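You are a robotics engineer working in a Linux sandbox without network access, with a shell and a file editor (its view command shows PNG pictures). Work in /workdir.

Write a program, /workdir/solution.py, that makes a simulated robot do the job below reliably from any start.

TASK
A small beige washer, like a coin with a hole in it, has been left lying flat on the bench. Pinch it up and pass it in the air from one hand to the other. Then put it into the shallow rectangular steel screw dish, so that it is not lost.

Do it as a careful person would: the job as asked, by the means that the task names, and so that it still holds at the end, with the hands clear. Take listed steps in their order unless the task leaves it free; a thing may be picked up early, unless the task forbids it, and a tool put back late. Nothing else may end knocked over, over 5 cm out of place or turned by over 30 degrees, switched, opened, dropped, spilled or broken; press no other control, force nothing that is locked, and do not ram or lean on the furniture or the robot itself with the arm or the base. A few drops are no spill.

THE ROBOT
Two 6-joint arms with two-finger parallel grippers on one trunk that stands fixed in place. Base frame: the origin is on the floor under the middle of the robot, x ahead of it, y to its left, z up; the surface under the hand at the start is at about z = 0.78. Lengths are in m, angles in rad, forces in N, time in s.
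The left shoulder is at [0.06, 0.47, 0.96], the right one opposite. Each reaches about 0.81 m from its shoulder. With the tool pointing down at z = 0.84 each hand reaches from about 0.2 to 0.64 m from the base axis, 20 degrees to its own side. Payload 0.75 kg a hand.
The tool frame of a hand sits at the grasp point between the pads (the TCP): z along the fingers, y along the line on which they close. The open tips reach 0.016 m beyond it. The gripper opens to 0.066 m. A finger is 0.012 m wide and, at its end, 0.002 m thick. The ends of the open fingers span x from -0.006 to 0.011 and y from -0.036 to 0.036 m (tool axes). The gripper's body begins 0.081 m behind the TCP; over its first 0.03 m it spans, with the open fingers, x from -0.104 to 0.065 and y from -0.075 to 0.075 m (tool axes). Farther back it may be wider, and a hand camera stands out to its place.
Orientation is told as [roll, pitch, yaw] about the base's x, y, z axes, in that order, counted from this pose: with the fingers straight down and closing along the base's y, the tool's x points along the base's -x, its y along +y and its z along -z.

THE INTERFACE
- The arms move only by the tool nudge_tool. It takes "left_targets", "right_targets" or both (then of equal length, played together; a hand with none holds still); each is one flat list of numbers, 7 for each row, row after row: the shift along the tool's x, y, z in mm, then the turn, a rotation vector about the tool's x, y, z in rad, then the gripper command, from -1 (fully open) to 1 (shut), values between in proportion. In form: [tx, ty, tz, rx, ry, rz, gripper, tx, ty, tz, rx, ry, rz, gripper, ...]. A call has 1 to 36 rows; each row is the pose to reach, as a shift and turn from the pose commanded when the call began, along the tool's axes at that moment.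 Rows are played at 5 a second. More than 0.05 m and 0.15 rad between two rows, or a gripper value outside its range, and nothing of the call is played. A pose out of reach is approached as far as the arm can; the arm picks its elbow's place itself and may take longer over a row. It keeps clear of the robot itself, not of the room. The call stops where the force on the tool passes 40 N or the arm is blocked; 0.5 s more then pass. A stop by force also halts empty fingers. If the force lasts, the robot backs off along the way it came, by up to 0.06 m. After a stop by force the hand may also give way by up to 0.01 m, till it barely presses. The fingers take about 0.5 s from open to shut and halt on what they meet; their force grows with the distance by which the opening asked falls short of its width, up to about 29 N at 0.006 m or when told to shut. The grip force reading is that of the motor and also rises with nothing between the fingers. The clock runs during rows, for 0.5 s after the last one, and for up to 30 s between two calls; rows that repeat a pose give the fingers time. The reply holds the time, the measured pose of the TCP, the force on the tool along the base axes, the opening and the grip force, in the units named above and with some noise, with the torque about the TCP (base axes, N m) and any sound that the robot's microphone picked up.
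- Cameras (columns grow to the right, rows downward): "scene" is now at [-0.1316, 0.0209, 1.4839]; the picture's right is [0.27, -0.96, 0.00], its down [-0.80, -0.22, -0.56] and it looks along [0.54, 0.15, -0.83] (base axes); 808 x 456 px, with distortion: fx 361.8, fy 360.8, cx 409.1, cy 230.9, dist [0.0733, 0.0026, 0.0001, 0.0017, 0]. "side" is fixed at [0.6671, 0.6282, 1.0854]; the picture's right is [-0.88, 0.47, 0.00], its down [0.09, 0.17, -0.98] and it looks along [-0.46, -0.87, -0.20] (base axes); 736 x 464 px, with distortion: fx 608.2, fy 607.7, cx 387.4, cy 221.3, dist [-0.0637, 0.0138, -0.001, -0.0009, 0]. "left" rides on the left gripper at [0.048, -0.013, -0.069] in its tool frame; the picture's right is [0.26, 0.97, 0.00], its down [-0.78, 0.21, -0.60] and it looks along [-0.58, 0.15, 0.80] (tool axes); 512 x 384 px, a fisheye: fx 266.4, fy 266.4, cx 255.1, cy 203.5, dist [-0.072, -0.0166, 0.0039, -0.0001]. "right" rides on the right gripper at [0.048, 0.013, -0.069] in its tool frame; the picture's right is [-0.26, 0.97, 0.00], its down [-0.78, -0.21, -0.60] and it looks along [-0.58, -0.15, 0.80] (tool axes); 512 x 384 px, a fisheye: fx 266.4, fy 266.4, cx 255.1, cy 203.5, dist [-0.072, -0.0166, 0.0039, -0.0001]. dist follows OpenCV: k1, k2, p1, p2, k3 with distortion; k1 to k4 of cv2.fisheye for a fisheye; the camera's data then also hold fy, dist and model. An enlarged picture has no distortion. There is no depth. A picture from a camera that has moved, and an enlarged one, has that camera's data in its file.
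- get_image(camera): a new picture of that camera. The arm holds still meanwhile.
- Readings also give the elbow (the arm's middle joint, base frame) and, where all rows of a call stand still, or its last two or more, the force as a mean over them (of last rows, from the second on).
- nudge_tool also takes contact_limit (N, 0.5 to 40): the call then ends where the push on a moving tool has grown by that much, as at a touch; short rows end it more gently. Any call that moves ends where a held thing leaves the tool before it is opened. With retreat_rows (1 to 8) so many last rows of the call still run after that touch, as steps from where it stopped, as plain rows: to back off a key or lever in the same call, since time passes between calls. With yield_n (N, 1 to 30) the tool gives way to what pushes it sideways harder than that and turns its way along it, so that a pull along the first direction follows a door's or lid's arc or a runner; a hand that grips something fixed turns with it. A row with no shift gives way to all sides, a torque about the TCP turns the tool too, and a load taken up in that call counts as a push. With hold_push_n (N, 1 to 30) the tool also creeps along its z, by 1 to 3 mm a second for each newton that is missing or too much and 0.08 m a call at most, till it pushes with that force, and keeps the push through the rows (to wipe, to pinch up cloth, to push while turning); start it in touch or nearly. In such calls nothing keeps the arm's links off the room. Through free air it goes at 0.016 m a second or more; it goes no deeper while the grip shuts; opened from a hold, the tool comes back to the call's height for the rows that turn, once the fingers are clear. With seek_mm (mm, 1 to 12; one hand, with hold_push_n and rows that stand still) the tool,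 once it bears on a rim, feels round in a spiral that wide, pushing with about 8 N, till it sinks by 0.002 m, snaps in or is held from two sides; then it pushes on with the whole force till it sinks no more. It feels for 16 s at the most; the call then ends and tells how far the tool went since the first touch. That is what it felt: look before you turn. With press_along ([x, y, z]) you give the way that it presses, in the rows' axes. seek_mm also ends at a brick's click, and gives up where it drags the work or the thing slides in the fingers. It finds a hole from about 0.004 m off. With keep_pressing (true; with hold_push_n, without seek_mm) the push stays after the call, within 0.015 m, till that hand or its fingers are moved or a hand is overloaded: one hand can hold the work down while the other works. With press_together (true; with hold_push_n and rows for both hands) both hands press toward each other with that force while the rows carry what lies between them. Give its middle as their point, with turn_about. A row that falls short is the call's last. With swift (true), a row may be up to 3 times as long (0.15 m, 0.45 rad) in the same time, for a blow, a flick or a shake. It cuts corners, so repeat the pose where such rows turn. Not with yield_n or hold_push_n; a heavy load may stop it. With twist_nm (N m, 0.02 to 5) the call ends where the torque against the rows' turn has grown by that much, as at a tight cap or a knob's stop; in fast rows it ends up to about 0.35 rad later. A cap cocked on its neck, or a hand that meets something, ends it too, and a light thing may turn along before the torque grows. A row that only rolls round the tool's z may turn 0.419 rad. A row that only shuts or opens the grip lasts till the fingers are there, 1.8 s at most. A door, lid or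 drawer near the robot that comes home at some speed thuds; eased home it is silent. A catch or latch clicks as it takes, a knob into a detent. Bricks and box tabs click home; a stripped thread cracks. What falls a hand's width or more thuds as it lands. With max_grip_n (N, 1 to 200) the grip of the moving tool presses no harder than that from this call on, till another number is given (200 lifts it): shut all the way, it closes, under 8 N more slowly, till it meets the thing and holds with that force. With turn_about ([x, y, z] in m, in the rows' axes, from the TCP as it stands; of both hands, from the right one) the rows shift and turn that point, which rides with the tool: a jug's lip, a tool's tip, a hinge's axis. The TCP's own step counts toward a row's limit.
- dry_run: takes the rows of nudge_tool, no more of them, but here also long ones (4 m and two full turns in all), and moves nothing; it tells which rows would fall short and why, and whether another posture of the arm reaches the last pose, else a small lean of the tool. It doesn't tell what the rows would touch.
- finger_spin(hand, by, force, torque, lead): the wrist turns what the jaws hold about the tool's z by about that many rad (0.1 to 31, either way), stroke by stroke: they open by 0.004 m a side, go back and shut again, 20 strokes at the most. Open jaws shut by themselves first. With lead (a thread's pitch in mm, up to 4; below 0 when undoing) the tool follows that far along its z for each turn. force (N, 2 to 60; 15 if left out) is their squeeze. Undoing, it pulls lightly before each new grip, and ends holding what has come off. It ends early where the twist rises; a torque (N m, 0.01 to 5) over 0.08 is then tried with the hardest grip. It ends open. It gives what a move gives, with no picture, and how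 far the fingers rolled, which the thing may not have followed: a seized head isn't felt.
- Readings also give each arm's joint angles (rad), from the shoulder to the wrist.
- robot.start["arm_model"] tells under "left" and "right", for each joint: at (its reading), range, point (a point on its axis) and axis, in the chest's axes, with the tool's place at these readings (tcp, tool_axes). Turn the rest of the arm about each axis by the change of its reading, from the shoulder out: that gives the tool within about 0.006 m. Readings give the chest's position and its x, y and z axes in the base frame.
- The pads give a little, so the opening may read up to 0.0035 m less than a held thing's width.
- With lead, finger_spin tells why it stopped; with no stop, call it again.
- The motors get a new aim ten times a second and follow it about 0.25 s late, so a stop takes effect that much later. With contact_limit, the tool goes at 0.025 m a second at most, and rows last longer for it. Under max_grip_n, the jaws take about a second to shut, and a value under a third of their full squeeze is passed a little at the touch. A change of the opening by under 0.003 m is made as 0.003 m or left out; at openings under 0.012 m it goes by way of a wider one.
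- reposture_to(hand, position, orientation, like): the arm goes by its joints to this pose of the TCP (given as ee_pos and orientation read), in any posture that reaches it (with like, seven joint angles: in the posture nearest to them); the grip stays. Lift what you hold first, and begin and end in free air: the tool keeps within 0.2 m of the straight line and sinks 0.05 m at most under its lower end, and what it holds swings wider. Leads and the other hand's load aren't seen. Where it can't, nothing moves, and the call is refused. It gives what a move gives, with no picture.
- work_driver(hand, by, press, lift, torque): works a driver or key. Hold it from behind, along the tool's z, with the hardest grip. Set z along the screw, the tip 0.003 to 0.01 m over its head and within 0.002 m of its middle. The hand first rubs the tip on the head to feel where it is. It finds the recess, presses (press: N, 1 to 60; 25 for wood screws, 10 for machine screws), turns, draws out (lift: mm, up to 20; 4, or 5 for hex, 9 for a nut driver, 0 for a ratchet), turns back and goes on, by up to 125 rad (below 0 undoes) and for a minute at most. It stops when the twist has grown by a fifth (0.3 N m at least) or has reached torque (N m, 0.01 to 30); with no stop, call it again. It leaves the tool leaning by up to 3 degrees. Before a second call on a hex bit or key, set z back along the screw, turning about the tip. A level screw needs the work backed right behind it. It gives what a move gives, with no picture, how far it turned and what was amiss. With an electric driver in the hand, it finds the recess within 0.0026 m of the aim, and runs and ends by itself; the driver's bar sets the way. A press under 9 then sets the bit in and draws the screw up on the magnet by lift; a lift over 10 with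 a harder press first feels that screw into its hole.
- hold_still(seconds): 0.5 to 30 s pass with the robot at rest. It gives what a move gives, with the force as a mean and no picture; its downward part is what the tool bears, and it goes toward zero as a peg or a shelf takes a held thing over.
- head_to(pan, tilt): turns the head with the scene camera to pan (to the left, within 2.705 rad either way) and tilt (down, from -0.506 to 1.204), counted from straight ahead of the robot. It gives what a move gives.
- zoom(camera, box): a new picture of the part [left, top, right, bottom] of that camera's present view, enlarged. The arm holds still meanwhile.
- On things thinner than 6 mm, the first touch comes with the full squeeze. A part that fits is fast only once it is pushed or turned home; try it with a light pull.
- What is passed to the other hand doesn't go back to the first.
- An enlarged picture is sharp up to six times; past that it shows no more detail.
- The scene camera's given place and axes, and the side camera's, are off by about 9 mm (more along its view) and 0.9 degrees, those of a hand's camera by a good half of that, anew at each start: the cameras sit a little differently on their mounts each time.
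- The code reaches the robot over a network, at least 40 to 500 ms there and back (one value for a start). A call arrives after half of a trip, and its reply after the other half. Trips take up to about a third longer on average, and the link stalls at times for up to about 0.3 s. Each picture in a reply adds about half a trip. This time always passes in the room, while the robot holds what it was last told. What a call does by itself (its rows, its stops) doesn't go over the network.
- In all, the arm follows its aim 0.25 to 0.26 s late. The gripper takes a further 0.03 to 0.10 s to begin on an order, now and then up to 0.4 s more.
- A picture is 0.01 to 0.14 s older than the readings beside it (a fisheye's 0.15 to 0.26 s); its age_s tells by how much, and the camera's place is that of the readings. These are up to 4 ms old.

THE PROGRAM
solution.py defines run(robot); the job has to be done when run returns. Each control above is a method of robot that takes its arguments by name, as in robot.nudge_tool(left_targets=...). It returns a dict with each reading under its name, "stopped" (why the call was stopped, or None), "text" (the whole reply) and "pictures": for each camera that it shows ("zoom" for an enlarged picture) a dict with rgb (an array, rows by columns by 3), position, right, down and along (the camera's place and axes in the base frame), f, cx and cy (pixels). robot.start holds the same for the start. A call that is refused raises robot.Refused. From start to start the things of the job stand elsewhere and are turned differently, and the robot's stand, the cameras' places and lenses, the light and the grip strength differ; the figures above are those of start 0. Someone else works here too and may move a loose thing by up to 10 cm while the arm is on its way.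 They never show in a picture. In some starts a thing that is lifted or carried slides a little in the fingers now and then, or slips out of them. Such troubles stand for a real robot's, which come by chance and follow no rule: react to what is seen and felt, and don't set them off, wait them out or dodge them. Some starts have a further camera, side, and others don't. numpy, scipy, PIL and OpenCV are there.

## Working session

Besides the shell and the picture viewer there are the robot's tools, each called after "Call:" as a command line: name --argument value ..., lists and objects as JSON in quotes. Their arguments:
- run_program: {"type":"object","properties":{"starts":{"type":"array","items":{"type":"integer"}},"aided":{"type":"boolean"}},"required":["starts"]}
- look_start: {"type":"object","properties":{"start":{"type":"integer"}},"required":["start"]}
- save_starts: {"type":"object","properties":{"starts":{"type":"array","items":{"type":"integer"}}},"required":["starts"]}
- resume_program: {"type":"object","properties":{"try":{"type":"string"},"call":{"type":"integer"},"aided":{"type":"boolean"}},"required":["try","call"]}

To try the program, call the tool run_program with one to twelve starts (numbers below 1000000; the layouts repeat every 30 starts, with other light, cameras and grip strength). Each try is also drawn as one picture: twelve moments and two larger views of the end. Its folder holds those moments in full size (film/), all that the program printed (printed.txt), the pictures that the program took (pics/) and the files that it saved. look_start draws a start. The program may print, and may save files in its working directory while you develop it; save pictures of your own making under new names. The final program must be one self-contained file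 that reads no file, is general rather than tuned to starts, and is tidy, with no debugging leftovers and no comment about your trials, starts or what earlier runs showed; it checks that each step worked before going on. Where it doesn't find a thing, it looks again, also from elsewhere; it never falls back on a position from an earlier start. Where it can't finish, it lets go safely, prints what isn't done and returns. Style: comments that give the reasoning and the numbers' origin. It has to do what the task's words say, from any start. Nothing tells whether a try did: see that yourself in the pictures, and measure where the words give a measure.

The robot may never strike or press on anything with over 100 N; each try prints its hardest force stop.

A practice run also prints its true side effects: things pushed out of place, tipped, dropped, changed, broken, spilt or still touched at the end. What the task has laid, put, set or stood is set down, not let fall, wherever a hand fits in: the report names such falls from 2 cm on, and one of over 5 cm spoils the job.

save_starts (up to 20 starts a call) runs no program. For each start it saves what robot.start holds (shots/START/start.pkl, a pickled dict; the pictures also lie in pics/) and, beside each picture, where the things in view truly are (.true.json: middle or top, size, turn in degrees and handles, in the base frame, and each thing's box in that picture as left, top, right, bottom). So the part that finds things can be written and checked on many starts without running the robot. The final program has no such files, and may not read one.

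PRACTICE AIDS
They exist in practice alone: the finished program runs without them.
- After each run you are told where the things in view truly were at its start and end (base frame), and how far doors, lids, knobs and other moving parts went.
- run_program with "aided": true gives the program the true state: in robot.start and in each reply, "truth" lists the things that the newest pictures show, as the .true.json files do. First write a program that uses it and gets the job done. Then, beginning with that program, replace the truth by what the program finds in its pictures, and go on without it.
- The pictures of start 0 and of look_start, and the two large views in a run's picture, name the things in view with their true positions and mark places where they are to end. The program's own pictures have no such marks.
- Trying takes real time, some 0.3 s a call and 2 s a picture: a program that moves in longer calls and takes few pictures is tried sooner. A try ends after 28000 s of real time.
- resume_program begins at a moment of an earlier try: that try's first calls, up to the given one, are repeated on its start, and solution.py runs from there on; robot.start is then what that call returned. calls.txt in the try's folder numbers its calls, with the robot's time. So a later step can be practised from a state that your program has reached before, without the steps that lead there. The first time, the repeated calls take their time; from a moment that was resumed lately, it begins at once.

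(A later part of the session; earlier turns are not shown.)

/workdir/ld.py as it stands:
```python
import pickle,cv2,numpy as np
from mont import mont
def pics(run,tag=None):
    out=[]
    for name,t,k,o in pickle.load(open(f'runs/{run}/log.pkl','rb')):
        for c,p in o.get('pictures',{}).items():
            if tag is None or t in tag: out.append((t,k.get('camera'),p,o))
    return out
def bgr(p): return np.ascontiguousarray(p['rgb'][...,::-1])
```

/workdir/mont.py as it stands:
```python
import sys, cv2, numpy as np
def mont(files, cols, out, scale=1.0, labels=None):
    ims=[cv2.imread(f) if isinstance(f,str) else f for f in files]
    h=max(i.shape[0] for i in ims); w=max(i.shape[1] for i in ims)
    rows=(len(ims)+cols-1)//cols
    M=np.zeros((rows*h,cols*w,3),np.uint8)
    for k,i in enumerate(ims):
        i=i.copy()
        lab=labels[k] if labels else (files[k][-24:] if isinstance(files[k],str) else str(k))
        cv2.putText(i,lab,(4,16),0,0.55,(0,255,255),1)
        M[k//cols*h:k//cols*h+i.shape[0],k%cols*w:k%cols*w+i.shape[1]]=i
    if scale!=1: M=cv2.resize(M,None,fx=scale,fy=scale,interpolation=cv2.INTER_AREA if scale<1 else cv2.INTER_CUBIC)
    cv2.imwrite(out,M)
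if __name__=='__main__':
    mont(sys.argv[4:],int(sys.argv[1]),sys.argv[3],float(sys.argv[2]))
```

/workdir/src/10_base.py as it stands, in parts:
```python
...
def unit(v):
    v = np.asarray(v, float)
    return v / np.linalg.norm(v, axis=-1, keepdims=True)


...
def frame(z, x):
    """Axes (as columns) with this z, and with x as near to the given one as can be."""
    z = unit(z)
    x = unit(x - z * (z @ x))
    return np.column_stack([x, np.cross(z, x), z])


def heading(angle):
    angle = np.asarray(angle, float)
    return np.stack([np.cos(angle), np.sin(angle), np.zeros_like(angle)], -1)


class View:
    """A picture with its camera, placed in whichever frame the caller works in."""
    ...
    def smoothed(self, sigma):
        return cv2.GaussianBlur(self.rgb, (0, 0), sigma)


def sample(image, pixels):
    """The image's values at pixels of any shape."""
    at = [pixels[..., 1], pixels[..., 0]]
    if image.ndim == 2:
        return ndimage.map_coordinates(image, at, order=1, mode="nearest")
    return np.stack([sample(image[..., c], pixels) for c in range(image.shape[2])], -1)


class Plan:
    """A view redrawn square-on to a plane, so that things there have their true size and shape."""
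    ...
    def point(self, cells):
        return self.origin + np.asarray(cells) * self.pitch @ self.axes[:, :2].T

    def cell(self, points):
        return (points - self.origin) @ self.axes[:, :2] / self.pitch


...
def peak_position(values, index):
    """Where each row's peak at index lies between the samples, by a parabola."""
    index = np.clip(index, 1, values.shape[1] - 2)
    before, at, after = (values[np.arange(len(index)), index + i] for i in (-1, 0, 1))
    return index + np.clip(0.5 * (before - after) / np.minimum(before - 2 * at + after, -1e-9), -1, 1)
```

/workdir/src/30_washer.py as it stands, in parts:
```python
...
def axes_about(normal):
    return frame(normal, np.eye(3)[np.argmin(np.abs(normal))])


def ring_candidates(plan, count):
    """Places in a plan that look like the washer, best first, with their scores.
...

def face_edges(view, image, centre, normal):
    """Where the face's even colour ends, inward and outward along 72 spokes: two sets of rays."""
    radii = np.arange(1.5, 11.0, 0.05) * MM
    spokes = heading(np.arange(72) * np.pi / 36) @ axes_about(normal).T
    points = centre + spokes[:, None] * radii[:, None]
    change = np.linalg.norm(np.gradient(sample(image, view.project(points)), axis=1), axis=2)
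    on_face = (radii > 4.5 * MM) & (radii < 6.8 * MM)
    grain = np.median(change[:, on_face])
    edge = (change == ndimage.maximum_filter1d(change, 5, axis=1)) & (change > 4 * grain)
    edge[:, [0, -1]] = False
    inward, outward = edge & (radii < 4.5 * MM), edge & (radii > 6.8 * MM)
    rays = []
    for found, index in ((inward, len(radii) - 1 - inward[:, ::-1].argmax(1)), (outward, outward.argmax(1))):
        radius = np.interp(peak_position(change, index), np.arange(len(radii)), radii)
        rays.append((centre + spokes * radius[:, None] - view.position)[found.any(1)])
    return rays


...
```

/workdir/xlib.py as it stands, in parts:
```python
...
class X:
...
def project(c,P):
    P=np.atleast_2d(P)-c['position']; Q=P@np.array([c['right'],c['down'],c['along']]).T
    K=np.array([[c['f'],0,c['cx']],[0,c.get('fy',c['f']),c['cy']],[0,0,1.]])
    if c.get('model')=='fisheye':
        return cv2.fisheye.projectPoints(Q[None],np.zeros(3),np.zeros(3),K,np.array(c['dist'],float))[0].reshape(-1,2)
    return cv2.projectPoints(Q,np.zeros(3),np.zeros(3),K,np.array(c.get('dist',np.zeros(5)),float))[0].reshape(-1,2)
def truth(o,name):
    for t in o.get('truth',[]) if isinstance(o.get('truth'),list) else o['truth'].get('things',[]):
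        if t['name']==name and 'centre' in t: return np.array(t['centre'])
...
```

View /workdir/v/a.png

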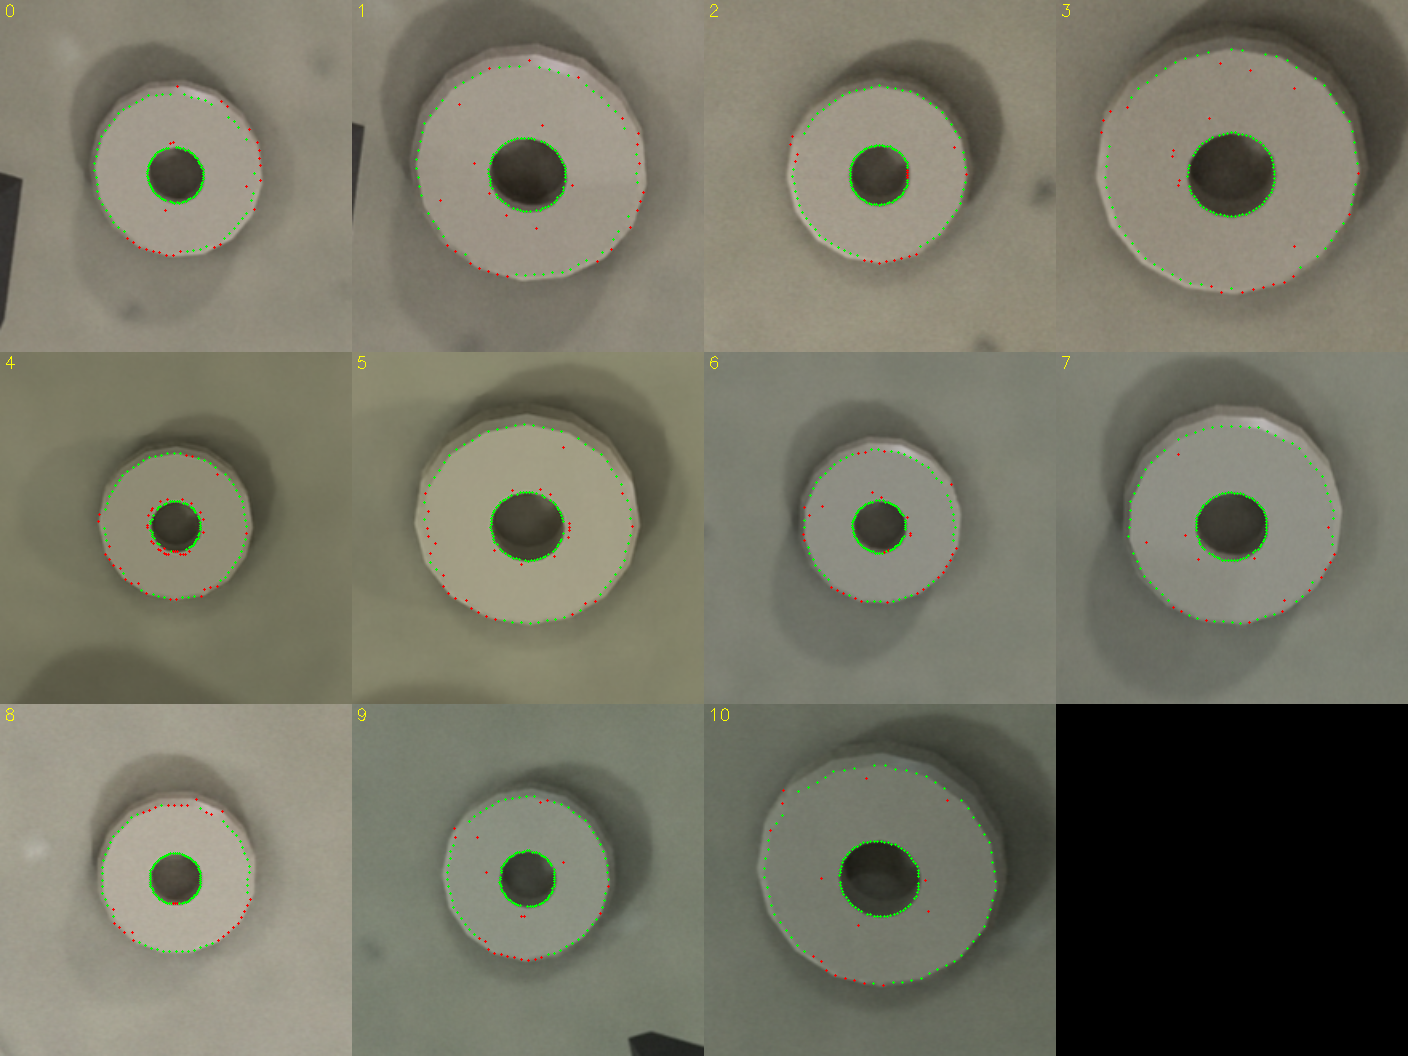

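```bash
cd /workdir; python3 - <<'E'
s=open('src/30_washer.py').read()
i=s.index('def face_edges')
s=s[:i]+'''def spoke_edges(view, image, centre, normal):
    """Rays through the edges that 72 spokes from the centre cross: the hole's, and the rim's."""
    radii = np.arange(1.5, 11.0, 0.04) * MM
    spokes = heading(np.arange(72) * np.pi / 36) @ axes_about(normal).T
    profiles = sample(image, view.project(centre + spokes[:, None] * radii[:, None]))
    change = np.linalg.norm(np.gradient(profiles, axis=1), axis=2)
    grain = np.median(change[:, (radii > 4.5 * MM) & (radii < 6.8 * MM)])
    edge = (change == ndimage.maximum_filter1d(change, 7, axis=1)) & (change > 4 * grain)
    edge[:, [0, -1]] = False
    in_hole = change * (radii < 4.5 * MM)
    rays = []
    for chosen in (edge & (in_hole > 0.5 * in_hole.max(1, keepdims=True)), edge & (radii > 7.2 * MM)):
        spoke, index = np.nonzero(chosen)
        radius = np.interp(peak_position(change[spoke], index), np.arange(len(radii)), radii)
        rays.append(centre + spokes[spoke] * radius[:, None] - view.position)
    return rays


def fit_washer(view, centre, normal, debug=None, free=False):
    """Centre and normal of the washer's face from a guess; None if no such ring is there."""
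    distance = np.linalg.norm(centre - view.position)
    image = view.smoothed(max(0.7, 0.08 * MM * view.focal[0] / distance))
    across = axes_about(normal)[:, :2]

    def pose(x):
        return centre + x[:3] * MM, unit(normal + across @ x[3:5])

    def off_circle(x, rays, radius, depth):
        c, n = pose(x)
        c = c - view.position - depth * n
        reach = np.linalg.norm(rays * (c @ n / (rays @ n))[:, None] - c, axis=1)
        # Reckoned at the first guess's distance, or a nearer ring would always fit better.
        return (reach - radius) * distance / np.linalg.norm(c)

    def misfits(x):
        circles = RIM_CIRCLES if not free else RIM_CIRCLES + x[5:].reshape(3,2)*MM
        outer = np.array([off_circle(x, rim, *circle) for circle in circles])
        return (off_circle(x, hole, HOLE_RADIUS, 0.0),
                np.take_along_axis(outer, np.abs(outer).argmin(0)[None], 0)[0])

    x = np.zeros(11 if free else 5)
    for hole_slack, rim_slack in ((0.3, 100), (0.05, 100), (0.05, 0.15), (0.05, 0.08)):
        hole, rim = spoke_edges(view, image, *pose(x))
        if min(len(hole), len(rim)) < 20:
            return None

        def residuals(x):
            on_hole, on_rim = misfits(x)
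            return np.r_[on_hole / (hole_slack * MM), on_rim / (rim_slack * MM), x[3:5] / 0.06 * (5 if rim_slack>1 else 1), x[5:]/0.1*(100 if rim_slack>1 else 1)]
        x = least_squares(residuals, x, loss="cauchy", x_scale="jac").x
    fitting = [np.sum(np.abs(m) < 0.12 * MM) / 72 for m in misfits(x)]
    if debug is not None: debug.update(x=x, fitting=fitting, rays=(hole,rim), mis=misfits(x))
    return pose(x)
'''
open('src/30_washer.py','w').write(s)
E
cat > t_ring.py <<'E'
import time,sys
for f in ('10_base','20_tips','30_washer'): exec(open(f'src/{f}.py').read())
from ld import *
from xlib import truth
np.set_printoptions(linewidth=220,suppress=True,precision=2)
RIM_CIRCLES=np.array(eval(sys.argv[1]))*MM; free=len(sys.argv)>2
ims=[];X=[]
for s in(2,3,7,8,9,15):
    for t,h,c,o in pics(f'007_start{s}',('z100','z70','z50','z35')):
        v=View(c); W=truth(o,'washer')
        if W is None: continue
        W[2]=0.783; t0=time.time()
        pl=Plan(v,W,np.eye(3),0.04,0.5*MM)
        cs=ring_candidates(pl,3)
        if not cs or cs[0][1]<0.12: continue
        line=[s,t]
        d={}; r=fit_washer(v,cs[0][0],UP,d,free)
        if r is not None:
            line+=[(r[0]-W)*1000,np.degrees(r[1][:2]),np.array(d['fitting'])]
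            if free: X.append(RIM_CIRCLES.ravel()*1000+d['x'][5:]); line+=[X[-1]]
            if t in('z35',):
                im=bgr(c); u=v.project(r[0]); k=100; im=cv2.getRectSubPix(im,(2*k,2*k),(float(u[0]),float(u[1]))); im=cv2.resize(im,None,fx=2.4,fy=2.4)
                for rr,m in zip(d['rays'],d['mis']):
                    for p,e in zip(v.project(v.position+rr),m): cv2.circle(im,tuple(np.int32((p-u+k)*2.4-0.5)),1,(0,255,0) if abs(e)<0.12e-3 else (0,0,255),-1)
                ims.append(im)
        print(*line,'%.2fs'%(time.time()-t0))
if free: print(np.median(X,0))
mont(ims,3,'v/a.png')
E
python3 t_ring.py "[[8.4,0],[8.89,0.6],[8.89,3]]" 1
```

```text
2 z100 [-9.07 -8.67  0.4 ] [0.42 2.13] [1.   1.92] [ 8.43 -0.01 10.02  0.61  9.07  0.64] 0.24s
2 z70 [-9.17 -7.99  0.89] [0.93 1.75] [1.  1.9] [ 8.42  0.02 10.04  0.49  9.08  0.64] 0.27s
2 z50 [-8.93 -7.94 -0.13] [-0.72  4.11] [1.   1.57] [ 8.49 -0.52  9.65  0.44  9.53  3.34] 0.30s
2 z35 [-9.09 -7.2   1.19] [0.98 1.8 ] [1. 2.] [ 8.4  -0.02  9.04  0.61  9.97  0.28] 0.29s
3 z100 [-4.74 -0.65 16.45] [-3.87 -3.33] [0.97 1.44] [ 8.56 -0.72 10.15  0.62  9.23  3.03] 0.23s
3 z70 [-5.48 -1.74 15.99] [-4.2  -2.75] [1.   1.43] [ 8.57 -0.73 10.44  0.55  9.24  3.  ] 0.24s
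3 z50 [-6.12 -2.44 18.34] [-0.85 -0.23] [0.99 1.76] [ 8.44 -0.01 10.38  0.55  9.09  0.67] 0.23s
3 z35 [-6.46 -2.66 18.52] [-0.94 -0.59] [1.   1.89] [ 8.45 -0.    9.88  0.58  9.09  0.63] 0.23s
7 z100 [ 8.48 -8.25 -3.53] [-2.26  2.49] [1.   1.74] [ 8.4  -0.    9.63 -2.14  9.79  2.95] 0.45s
7 z70 [ 8.45 -8.04 -3.63] [-4.15  2.89] [1.   1.81] [ 8.41 -0.02  9.57 -2.14  9.74  3.01] 0.28s
7 z50 [ 7.54 -6.83 -3.06] [-2.91  2.35] [1.   1.99] [ 8.39  0.01  9.58 -1.67  9.63  2.36] 0.26s
7 z35 [ 7.3  -6.09 -4.06] [-4.86  2.06] [1.   1.75] [ 8.47 -0.33  9.56 -1.4   9.56  2.97] 0.29s
8 z100 [-1.   -2.41 -5.47] [-1.    0.77] [1.   1.47] [ 8.53 -0.73  9.83 -0.34  9.52  3.78] 0.22s
8 z70 [-0.35 -2.31 -7.22] [-1.34  1.76] [1.   1.72] [ 8.62 -0.75 10.23  0.69  9.23  2.9 ] 0.28s
8 z50 [-0.9  -1.28 -4.18] [ 1.44 -0.1 ] [1.   1.67] [ 8.43 -0.04  9.61 -1.15  9.7   2.05] 0.29s
8 z35 [-0.15 -1.39 -5.23] [-0.35  0.94] [1.   1.57] [ 8.54 -0.4  10.   -0.05  9.53  3.1 ] 0.35s
9 z100 [ 4.05  1.82 -7.79] [-1.8  -2.34] [1.   1.31] [ 8.57 -0.65  9.94 -0.55  9.64  4.08] 0.22s
9 z70 [ 3.33  0.94 -6.98] [-1.49 -2.44] [1.   1.51] [ 8.55 -0.6   9.88 -0.03  9.58  3.49] 0.24s
15 z100 [-4.09 -1.68  6.  ] [ 3.18 -5.78] [1.   1.62] [ 8.5   0.02  9.83 -2.8   9.82  2.98] 0.33s
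15 z70 [-3.85 -2.03  5.76] [ 0.85 -2.54] [0.99 1.58] [ 8.55 -0.45  9.72 -2.3   9.59  4.79] 0.25s
15 z50 [-1.58 -3.15  6.44] [ 1.51 -3.45] [1.  1.4] [ 8.51 -0.33 10.11 -0.97  9.6   3.49] 0.28s
15 z35 [-0.12 -3.58  6.64] [ 1.61 -3.41] [1.   1.67] [ 8.49 -0.23  9.64 -1.36  9.4   2.43] 0.31s
[ 8.49 -0.28  9.85 -0.2   9.54  2.97]
```

View /workdir/v/a.png

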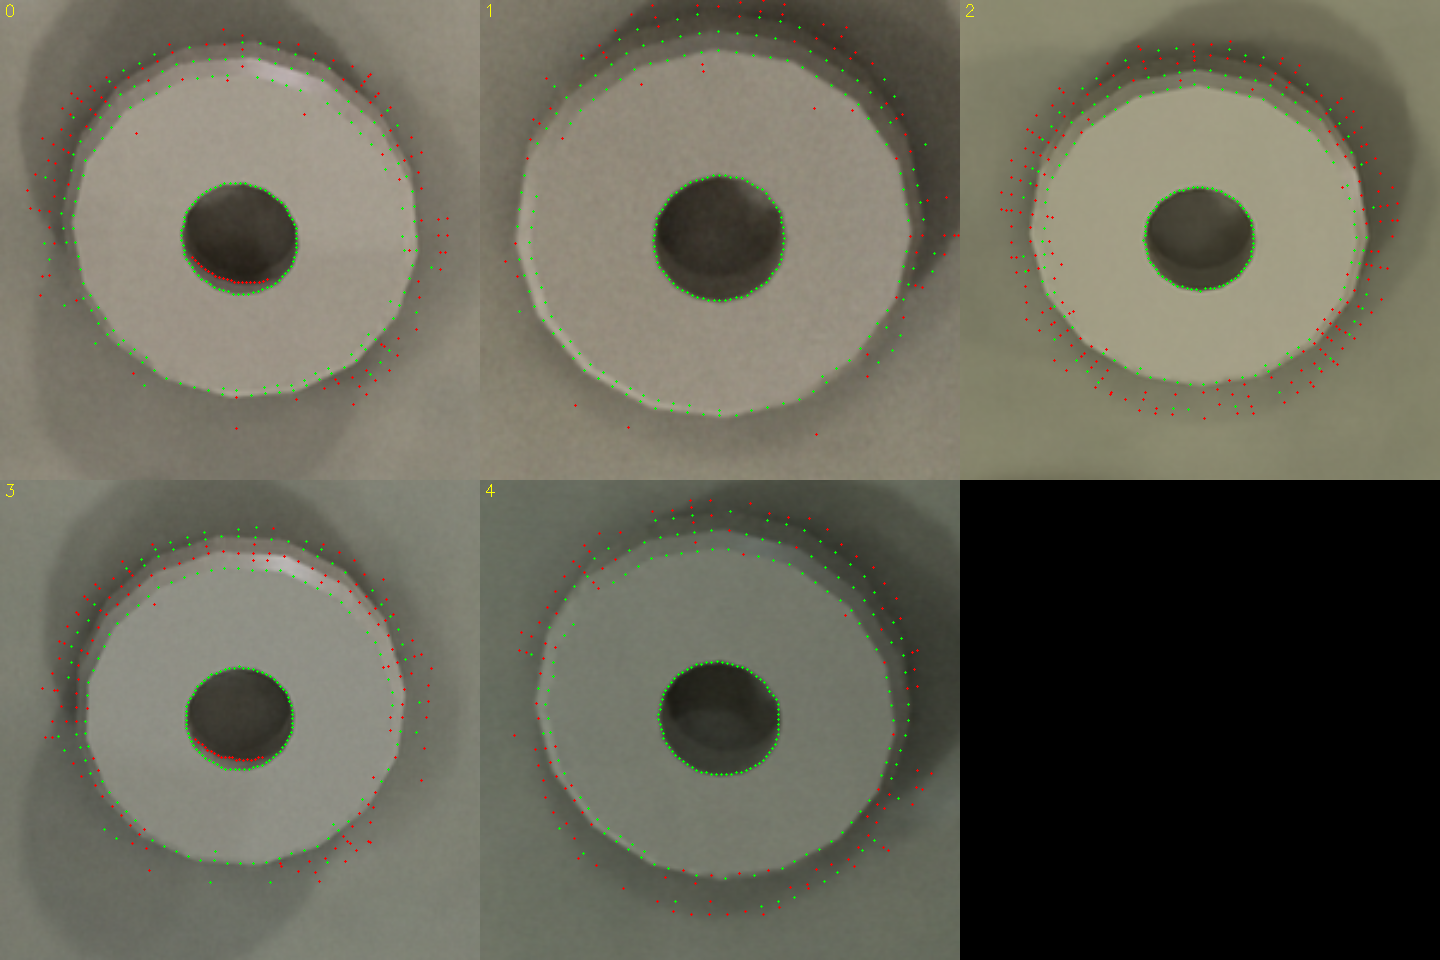

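```bash
cd /workdir; python3 - <<'E'
s=open('src/30_washer.py').read()
s=s.replace("""    edge = (change == ndimage.maximum_filter1d(change, 7, axis=1)) & (change > 4 * grain)
""","""    sharp = ndimage.white_tophat(change, size=(1, 17))   # shadows have soft edges
    edge = (change == ndimage.maximum_filter1d(change, 7, axis=1)) & (sharp > 3.5 * grain)
""").replace("x[5:].reshape(3,2)","x[5:].reshape(2,2)").replace("11 if free","9 if free")
open('src/30_washer.py','w').write(s)
E
python3 t_ring.py "[[8.42,0],[9.07,0.63]]" 1 | cut -c1-100 | tail -24;python3 t_ring.py "[[8.42,0],[9.07,0.63]]"; grep -A12 '"washer"' shots/3/pics/000_scene.true.json | tr -d ' \n' | cut -c1-300
```

```text
2 z100 [-9.1  -8.63  0.55] [0.87 2.11] [1.   1.46] [ 8.43 -0.01  9.1   0.66] 0.16s
2 z70 [-9.15 -8.02  0.78] [0.63 1.77] [1.   1.38] [8.42 0.02 9.1  0.7 ] 0.17s
2 z50 [-9.08 -7.71  0.57] [0.67 1.92] [1.   1.43] [ 8.43 -0.03  9.09  0.66] 0.15s
2 z35 [-9.05 -7.27  0.99] [0.69 2.07] [1.   1.58] [ 8.4  -0.01  9.07  0.68] 0.16s
3 z100 [-5.08 -0.97 17.87] [-0.3  -0.56] [0.94 1.44] [8.49 0.01 9.15 0.57] 0.15s
3 z70 [-5.82 -2.04 17.39] [-0.8  -0.49] [0.99 1.54] [8.48 0.02 9.12 0.61] 0.15s
3 z50 [-6.13 -2.45 18.38] [-0.56 -0.24] [0.99 1.53] [ 8.45 -0.01  9.1   0.65] 0.15s
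3 z35 [-6.45 -2.65 18.49] [-1.01 -0.59] [1.   1.64] [ 8.45 -0.    9.1   0.65] 0.19s
7 z100 [ 8.81 -8.11 -4.67] [-4.86  0.93] [1.  1.5] [ 8.41 -0.1   9.27  1.97] 0.24s
7 z70 [ 8.7  -7.93 -4.43] [-4.99  1.12] [1.   1.43] [ 8.45 -0.05  9.32  2.01] 0.24s
7 z50 [ 7.64 -6.78 -3.37] [-3.61  1.95] [1.   1.47] [8.39 0.01 9.34 1.75] 0.19s
7 z35 [ 6.84 -6.32 -2.92] [-1.97  3.46] [1.   1.68] [ 8.4  -0.02  9.06  0.66] 0.15s
8 z100 [-1.19 -2.26 -4.77] [1.14 0.38] [1.   1.42] [ 8.41 -0.02  9.09  0.65] 0.14s
8 z70 [-0.71 -2.04 -5.83] [1.17 0.28] [1.   1.44] [ 8.49 -0.01  9.13  0.68] 0.16s
8 z50 [-0.72 -1.42 -4.78] [0.38 0.48] [1.  1.6] [ 8.43 -0.04  9.08  0.72] 0.17s
8 z35 [-0.26 -1.31 -4.91] [0.61 0.77] [1.   1.61] [ 8.45 -0.01  9.09  0.69] 0.16s
9 z100 [ 3.68  1.97 -6.63] [ 0.45 -3.26] [0.99 1.38] [ 8.46 -0.04  9.13  0.66] 0.15s
9 z70 [ 3.02  1.06 -6.  ] [ 0.62 -3.17] [1.   1.49] [8.44 0.03 9.11 0.63] 0.13s
15 z100 [-4.37 -1.96  7.27] [ 5.17 -2.58] [1.   1.38] [ 8.48 -0.    9.15  0.63] 0.14s
15 z70 [-4.2  -2.37  7.31] [ 4.7  -1.96] [1.   1.47] [8.46 0.01 9.12 0.67] 0.14s
15 z50 [-1.96 -3.5   7.88] [ 5.13 -2.34] [1.   1.36] [8.44 0.04 9.12 0.64] 0.15s
15 z35 [-0.56 -3.95  7.96] [ 4.55 -2.44] [1.  1.5] [ 8.44 -0.01  9.1   0.67] 0.15s
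[ 8.44 -0.01  9.11  0.66]
2 z100 [-9.13 -8.58  0.72] [0.87 2.12] [1.   1.47] 0.11s
2 z70 [-9.19 -7.95  0.98] [0.65 1.8 ] [1.   1.44] 0.12s
2 z50 [-9.12 -7.65  0.75] [0.77 1.97] [1.   1.44] 0.11s
2 z35 [-9.04 -7.28  0.96] [0.83 1.97] [1.   1.58] 0.12s
3 z100 [-5.32 -1.19 18.84] [-0.56 -0.43] [0.94 1.43] 0.11s
3 z70 [-5.99 -2.19 18.07] [-0.81 -0.51] [0.94 1.58] 0.12s
3 z50 [-6.21 -2.53 18.68] [-0.5  -0.21] [0.97 1.54] 0.12s
3 z35 [-6.54 -2.73 18.75] [-0.99 -0.48] [1.   1.61] 0.14s
7 z100 [ 8.46 -8.25 -3.48] [-1.76  3.28] [1.   1.49] 0.11s
7 z70 [ 8.3  -8.1  -3.16] [-2.19  3.38] [0.97 1.51] 0.10s
7 z50 [ 7.48 -6.85 -2.9 ] [-1.72  3.11] [1.   1.61] 0.09s
7 z35 [ 6.88 -6.3  -3.03] [-1.85  3.51] [1.   1.71] 0.10s
8 z100 [-1.23 -2.24 -4.63] [1.17 0.22] [1.   1.38] 0.09s
8 z70 [-0.99 -1.84 -4.79] [1.49 0.25] [1.   1.43] 0.09s
8 z50 [-0.77 -1.38 -4.62] [0.73 0.42] [1.   1.57] 0.10s
8 z35 [-0.37 -1.24 -4.61] [0.82 0.63] [1.   1.62] 0.10s
9 z100 [ 3.43  2.07 -5.8 ] [ 0.51 -3.35] [0.97 1.4 ] 0.10s
9 z70 [ 2.91  1.11 -5.69] [ 0.43 -3.24] [1.   1.44] 0.08s
15 z100 [-4.57 -2.17  8.22] [ 5.1  -2.14] [0.99 1.46] 0.09s
15 z70 [-4.34 -2.52  7.96] [ 4.81 -1.78] [1.   1.47] 0.09s
15 z50 [-2.03 -3.56  8.11] [ 4.82 -2.21] [1.   1.42] 0.09s
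15 z35 [-0.63 -4.01  8.18] [ 4.56 -2.38] [1.   1.51] 0.09s
{"time_s":0.0,"things":[{"name":"washer","centre":[0.354,-0.065,0.781],"size":[0.018,0.018,0.003],"yaw":173.0,"tilt":0,"foot_top_z":[0.78,0.783],"box":[432,242,439,248]},{"name":"screwdish","top":[0.49,0.0,0.783],"size":[0.084,0.056],"yaw":-90.0},{"name":"fanrotor","centre":[0.397,-0.26,0.885],"move
```

```bash
cd /workdir; cat > src/40_dish.py <<'E'

# --------------------------------------------------------------------------
# Seeing the dish and what else stands on the bench
# --------------------------------------------------------------------------

def find_dish(view, middle, half_size, headings, rises=(0.0,)):
    """The middle of the dish's rim and its long side's heading, or None.

    Looks in the level planes that lie by `rises` above `middle`, for four straight edges
    as far apart as the rim's. Polished steel has no colour of its own to go by.
    """
    pitch = 1.5 * MM
    straight = np.round((DISH_SIZE - 2 * DISH_CORNER) / pitch).astype(int)
    apart = np.round((DISH_SIZE / 2 - 1 * MM) / pitch).astype(int)
    best = (0.0, None, None)
    for rise in rises:
        for angle in headings:
            plan = Plan(view, middle + rise * UP, frame(UP, heading(angle)), half_size, pitch)
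            slopes = np.abs(np.gradient(np.log(plan.grey + 10)))
            sides = []
            for axis in (0, 1):
                edge = np.clip(slopes[axis] - 2 * slopes[1 - axis], 0, 0.1) * plan.valid / 0.1
                edge = ndimage.uniform_filter1d(ndimage.uniform_filter1d(edge, 3, axis), straight[axis], 1 - axis)
                sides += [np.roll(edge, s * apart[1 - axis], axis) for s in (1, -1)]
            score = np.prod(np.array(sides) + 0.05, 0) ** 0.25
            row, column = np.unravel_index(score.argmax(), score.shape)
            if score[row, column] > best[0]:
                best = (score[row, column], plan.point([column, row]), angle)
    return best


class Obstacles:
    """What stands on the bench, as the head sees it: low things, and tall ones."""

    LOW, TALL = 16 * MM, 180 * MM   # batteries, leads, pliers and the dish; the fume fan

    def __init__(self, view, dish, dish_heading, washer):
        self.plan = plan = Plan(view, SEARCH_MIDDLE, np.eye(3), SEARCH_HALF_SIZE, 2 * MM)
        log = np.log(plan.rgb + 10)
        log -= np.median(log[plan.valid], 0)
        brightness = log.mean(-1)
        tint = log - brightness[..., None]
        tape = tint[..., 2] < -0.12
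        tape &= np.abs(tint[..., 0] - tint[..., 1]) < -0.7 * tint[..., 2]
        thing = ((np.abs(brightness) > 0.6) | (np.linalg.norm(tint, axis=-1) > 0.13)) & ~tape
        # The dark strip before the bench's front edge lies below the top.
        front = int(np.median((ndimage.binary_opening(~thing & plan.valid, iterations=3)).argmax(1)))
        thing[:, :front + 4] = False
        rows, columns = np.indices(thing.shape)
        points = plan.point(np.stack([columns, rows], -1))
        thing &= plan.valid & (np.linalg.norm((points - washer)[..., :2], axis=-1) > 14 * MM)
        off_dish = np.abs((points - dish) @ frame(UP, heading(dish_heading)))[..., :2] - DISH_SIZE / 2
        thing &= off_dish.max(-1) > 12 * MM
        # One picture tells no height, so whatever is over 4 cm across counts as tall.
        tall = ndimage.binary_opening(ndimage.binary_closing(thing, iterations=2), np.ones((20, 20)))
        low = thing | (np.abs(off_dish.max(-1) + 2 * MM) < 2 * MM)
        self.masks = low, tall
        self.distances = [ndimage.distance_transform_edt(~mask) * plan.pitch if mask.any()
                          else np.ones(mask.shape) for mask in (low, tall)]

    def gaps(self, points):
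        """Each point's distance from the low things and from the tall ones."""
        cells, height = self.plan.cell(points), points[..., 2] - BENCH_Z
        return [np.hypot(sample(distance, cells), np.maximum(height - top, 0))
                for distance, top in zip(self.distances, (self.LOW, self.TALL))]
E
cat > t_dish.py <<'E'
import time,sys
for f in ('10_base','20_tips','30_washer','40_dish'): exec(open(f'src/{f}.py').read())
from ld import *
from xlib import truth
np.set_printoptions(linewidth=220,suppress=True,precision=2)
SEARCH_MIDDLE=np.array([0.45,0,0.78]); SEARCH_HALF_SIZE=np.array([0.24,0.34])
ims=[]
for s in(2,3,7,8,9,15):
    st=pickle.load(open(f'shots/{s}/start.pkl','rb'))
    import json
    T={t['name']:t for t in json.load(open(f'shots/{s}/pics/000_scene.true.json'))['things']}
    D=np.array(T['screw dish']['top'])+[0,0,0.011]
    for t,h,c,o in pics(f'007_start{s}',('wide','h130','h70','other')):
        v=View(c); t0=time.time()
        if t=='wide':
            r=find_dish(v,SEARCH_MIDDLE+DISH_HEIGHT*UP,0.3,np.radians(np.arange(0,180,5)))
            r2=find_dish(v,SEARCH_MIDDLE+DISH_HEIGHT*UP,0.3,np.radians(np.arange(0,70,5)))
            W=ring_candidates(Plan(v,SEARCH_MIDDLE+3*MM*UP,np.eye(3),SEARCH_HALF_SIZE,MM),1)[0][0]
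            ob=Obstacles(v,r[1],r[2],W); im=ob.plan.rgb[...,::-1].astype(np.uint8).copy()
            im[ob.masks[0]]=(0,255,0); im[ob.masks[1]]=(0,0,255); im[~ob.plan.valid]//=3
            ims.append(cv2.resize(np.ascontiguousarray(im.transpose(1,0,2)[::-1,::-1]),None,fx=1.5,fy=1.5))
        else:
            r=find_dish(v,D,0.11,np.radians(np.arange(82,99,4)),np.arange(-24,25,6)*MM)
            r2=find_dish(v,D,0.11,np.radians(np.arange(22,69,8)),np.arange(-24,25,12)*MM)
        print(s,t,'%.2f %.2f'%(r[0],r2[0]),(r[1]-D)*1000,np.degrees(r[2]),'%.1fs'%(time.time()-t0))
mont(ims,3,'v/a.png')
print(st['arm_model']['left']['range'],st['arm_model']['right']['range'])
E
python3 t_dish.py
```

```text
Traceback (most recent call last):
  File "/workdir/t_dish.py", line 12, in <module>
    D=np.array(T['screw dish']['top'])+[0,0,0.011]
               ~~~~~~~~~~~~~~~^^^^^^^
KeyError: 'top'
```

View /workdir/v/a.png

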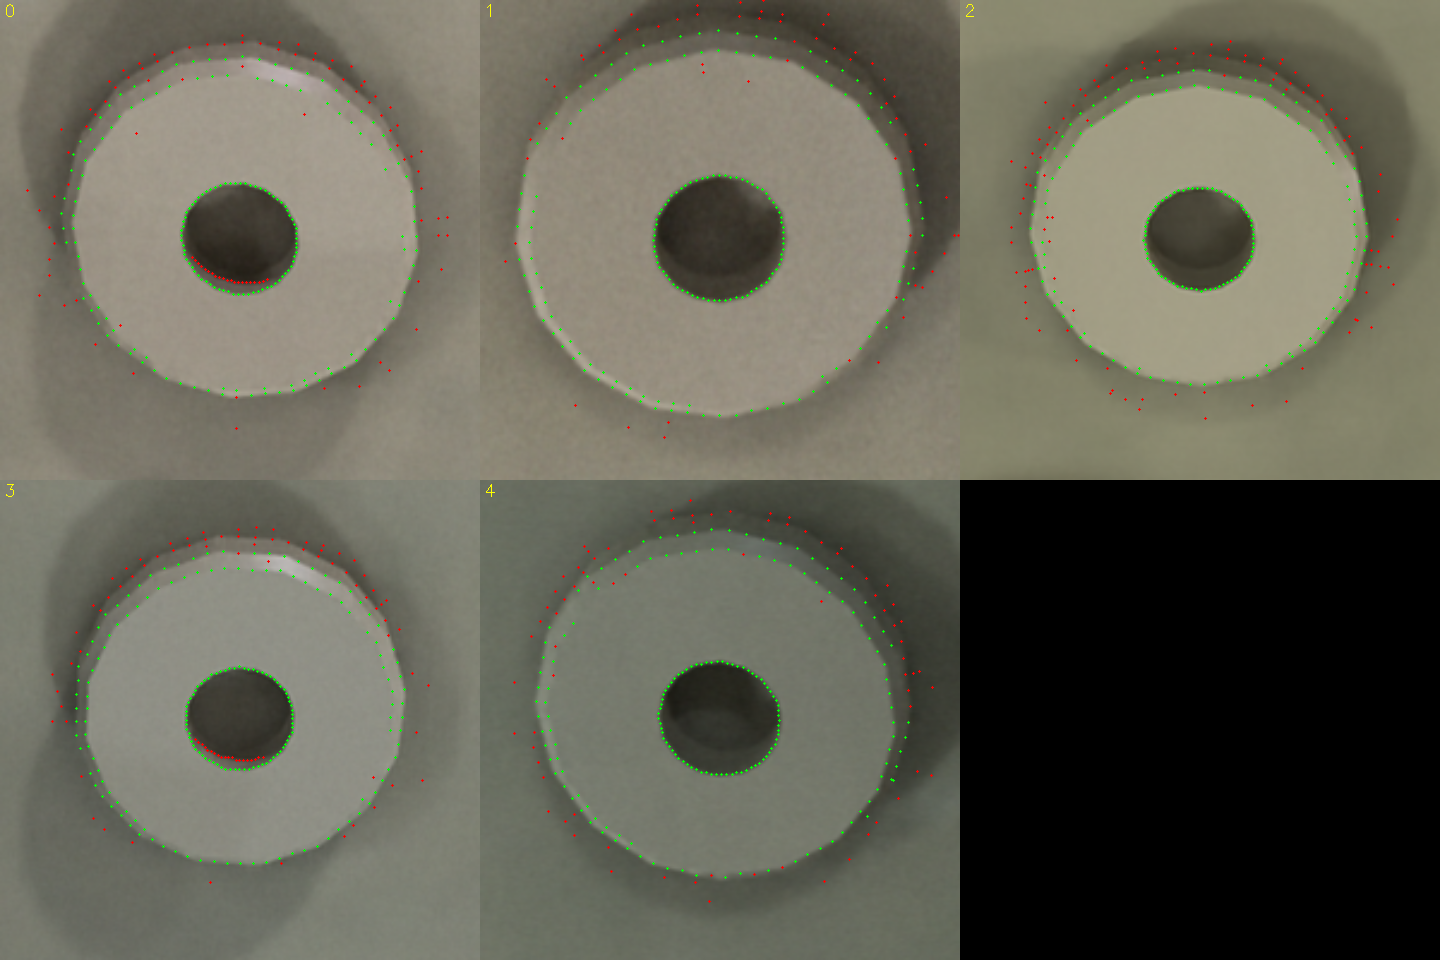

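```bash
cd /workdir; sed -i "s/T={t\['name'\]:t for t in json.load(open(f'shots\/{s}\/pics\/000_scene.true.json'))\['things'\]}/T={t['name']:t for t in json.load(open(f'shots\/{s}\/pics\/000_scene.true.json'))['things'] if 'top' in t}/" t_dish.py; python3 t_dish.py
```

```text
2 wide 0.83 0.53 [ 0.5 10.5  0. ] 90.0 3.1s
2 h130 0.74 0.38 [-6. -9. -6.] 90.0 0.7s
2 h70 0.60 0.34 [  0.42  -5.99 -12.  ] 94.0 0.7s
2 other 0.71 0.31 [ 20.08  -7.62 -24.  ] 94.0 0.7s
3 wide 0.84 0.57 [0.5 4.5 0. ] 90.0 3.0s
3 h130 0.88 0.23 [ 9.74 11.21 -6.  ] 94.0 0.6s
3 h70 0.71 0.27 [11.13 12.81  0.  ] 94.0 0.6s
3 other 0.49 0.31 [  3. -18. -18.] 90.0 0.6s
7 wide 0.84 0.49 [-32.5 -21.    0. ] 90.0 3.3s
7 h130 0.92 0.43 [ 15.28  -3.44 -24.  ] 94.0 0.6s
7 h70 0.88 0.40 [ 16.46   1.15 -24.  ] 94.0 0.7s
7 other 0.92 0.38 [  4.49   0.31 -12.  ] 94.0 0.6s
8 wide 0.85 0.47 [ 2. 16.  0.] 90.0 2.8s
8 h130 0.83 0.36 [  0.   -1.5 -12. ] 90.0 0.6s
8 h70 0.80 0.44 [  3.   -1.5 -12. ] 90.0 0.7s
8 other 0.52 0.27 [ 15.    4.5 -12. ] 90.0 0.7s
9 wide 0.78 0.59 [-8.5 -1.5  0. ] 90.0 2.9s
9 h130 0.52 0.34 [  9.08  -0.87 -24.  ] 94.0 0.6s
9 h70 0.51 0.47 [106.29  88.06  24.  ] 82.0 0.7s
9 other 0.53 0.39 [ 13.5  22.  -12. ] 94.0 0.6s
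15 wide 0.95 0.45 [ 5.5 -1.   0. ] 90.0 2.9s
15 h130 0.80 0.35 [  0.23  -9.12 -18.  ] 82.0 0.6s
15 h70 0.58 0.34 [ 17.22 -17.57 -24.  ] 82.0 0.6s
15 other 0.61 0.26 [  0.    1.5 -18. ] 90.0 0.6s
[[-3.05433, 3.05433], [-1.81514, 1.22173], [0.0, 0.0], [0.03491, 3.10669], [-3.05433, 3.05433], [-1.8326, 2.19911], [-3.05433, 3.05433]] [[-3.05433, 3.05433], [-1.81514, 1.22173], [0.0, 0.0], [0.03491, 3.10669], [-3.05433, 3.05433], [-1.8326, 2.19911], [-3.05433, 3.05433]]
```

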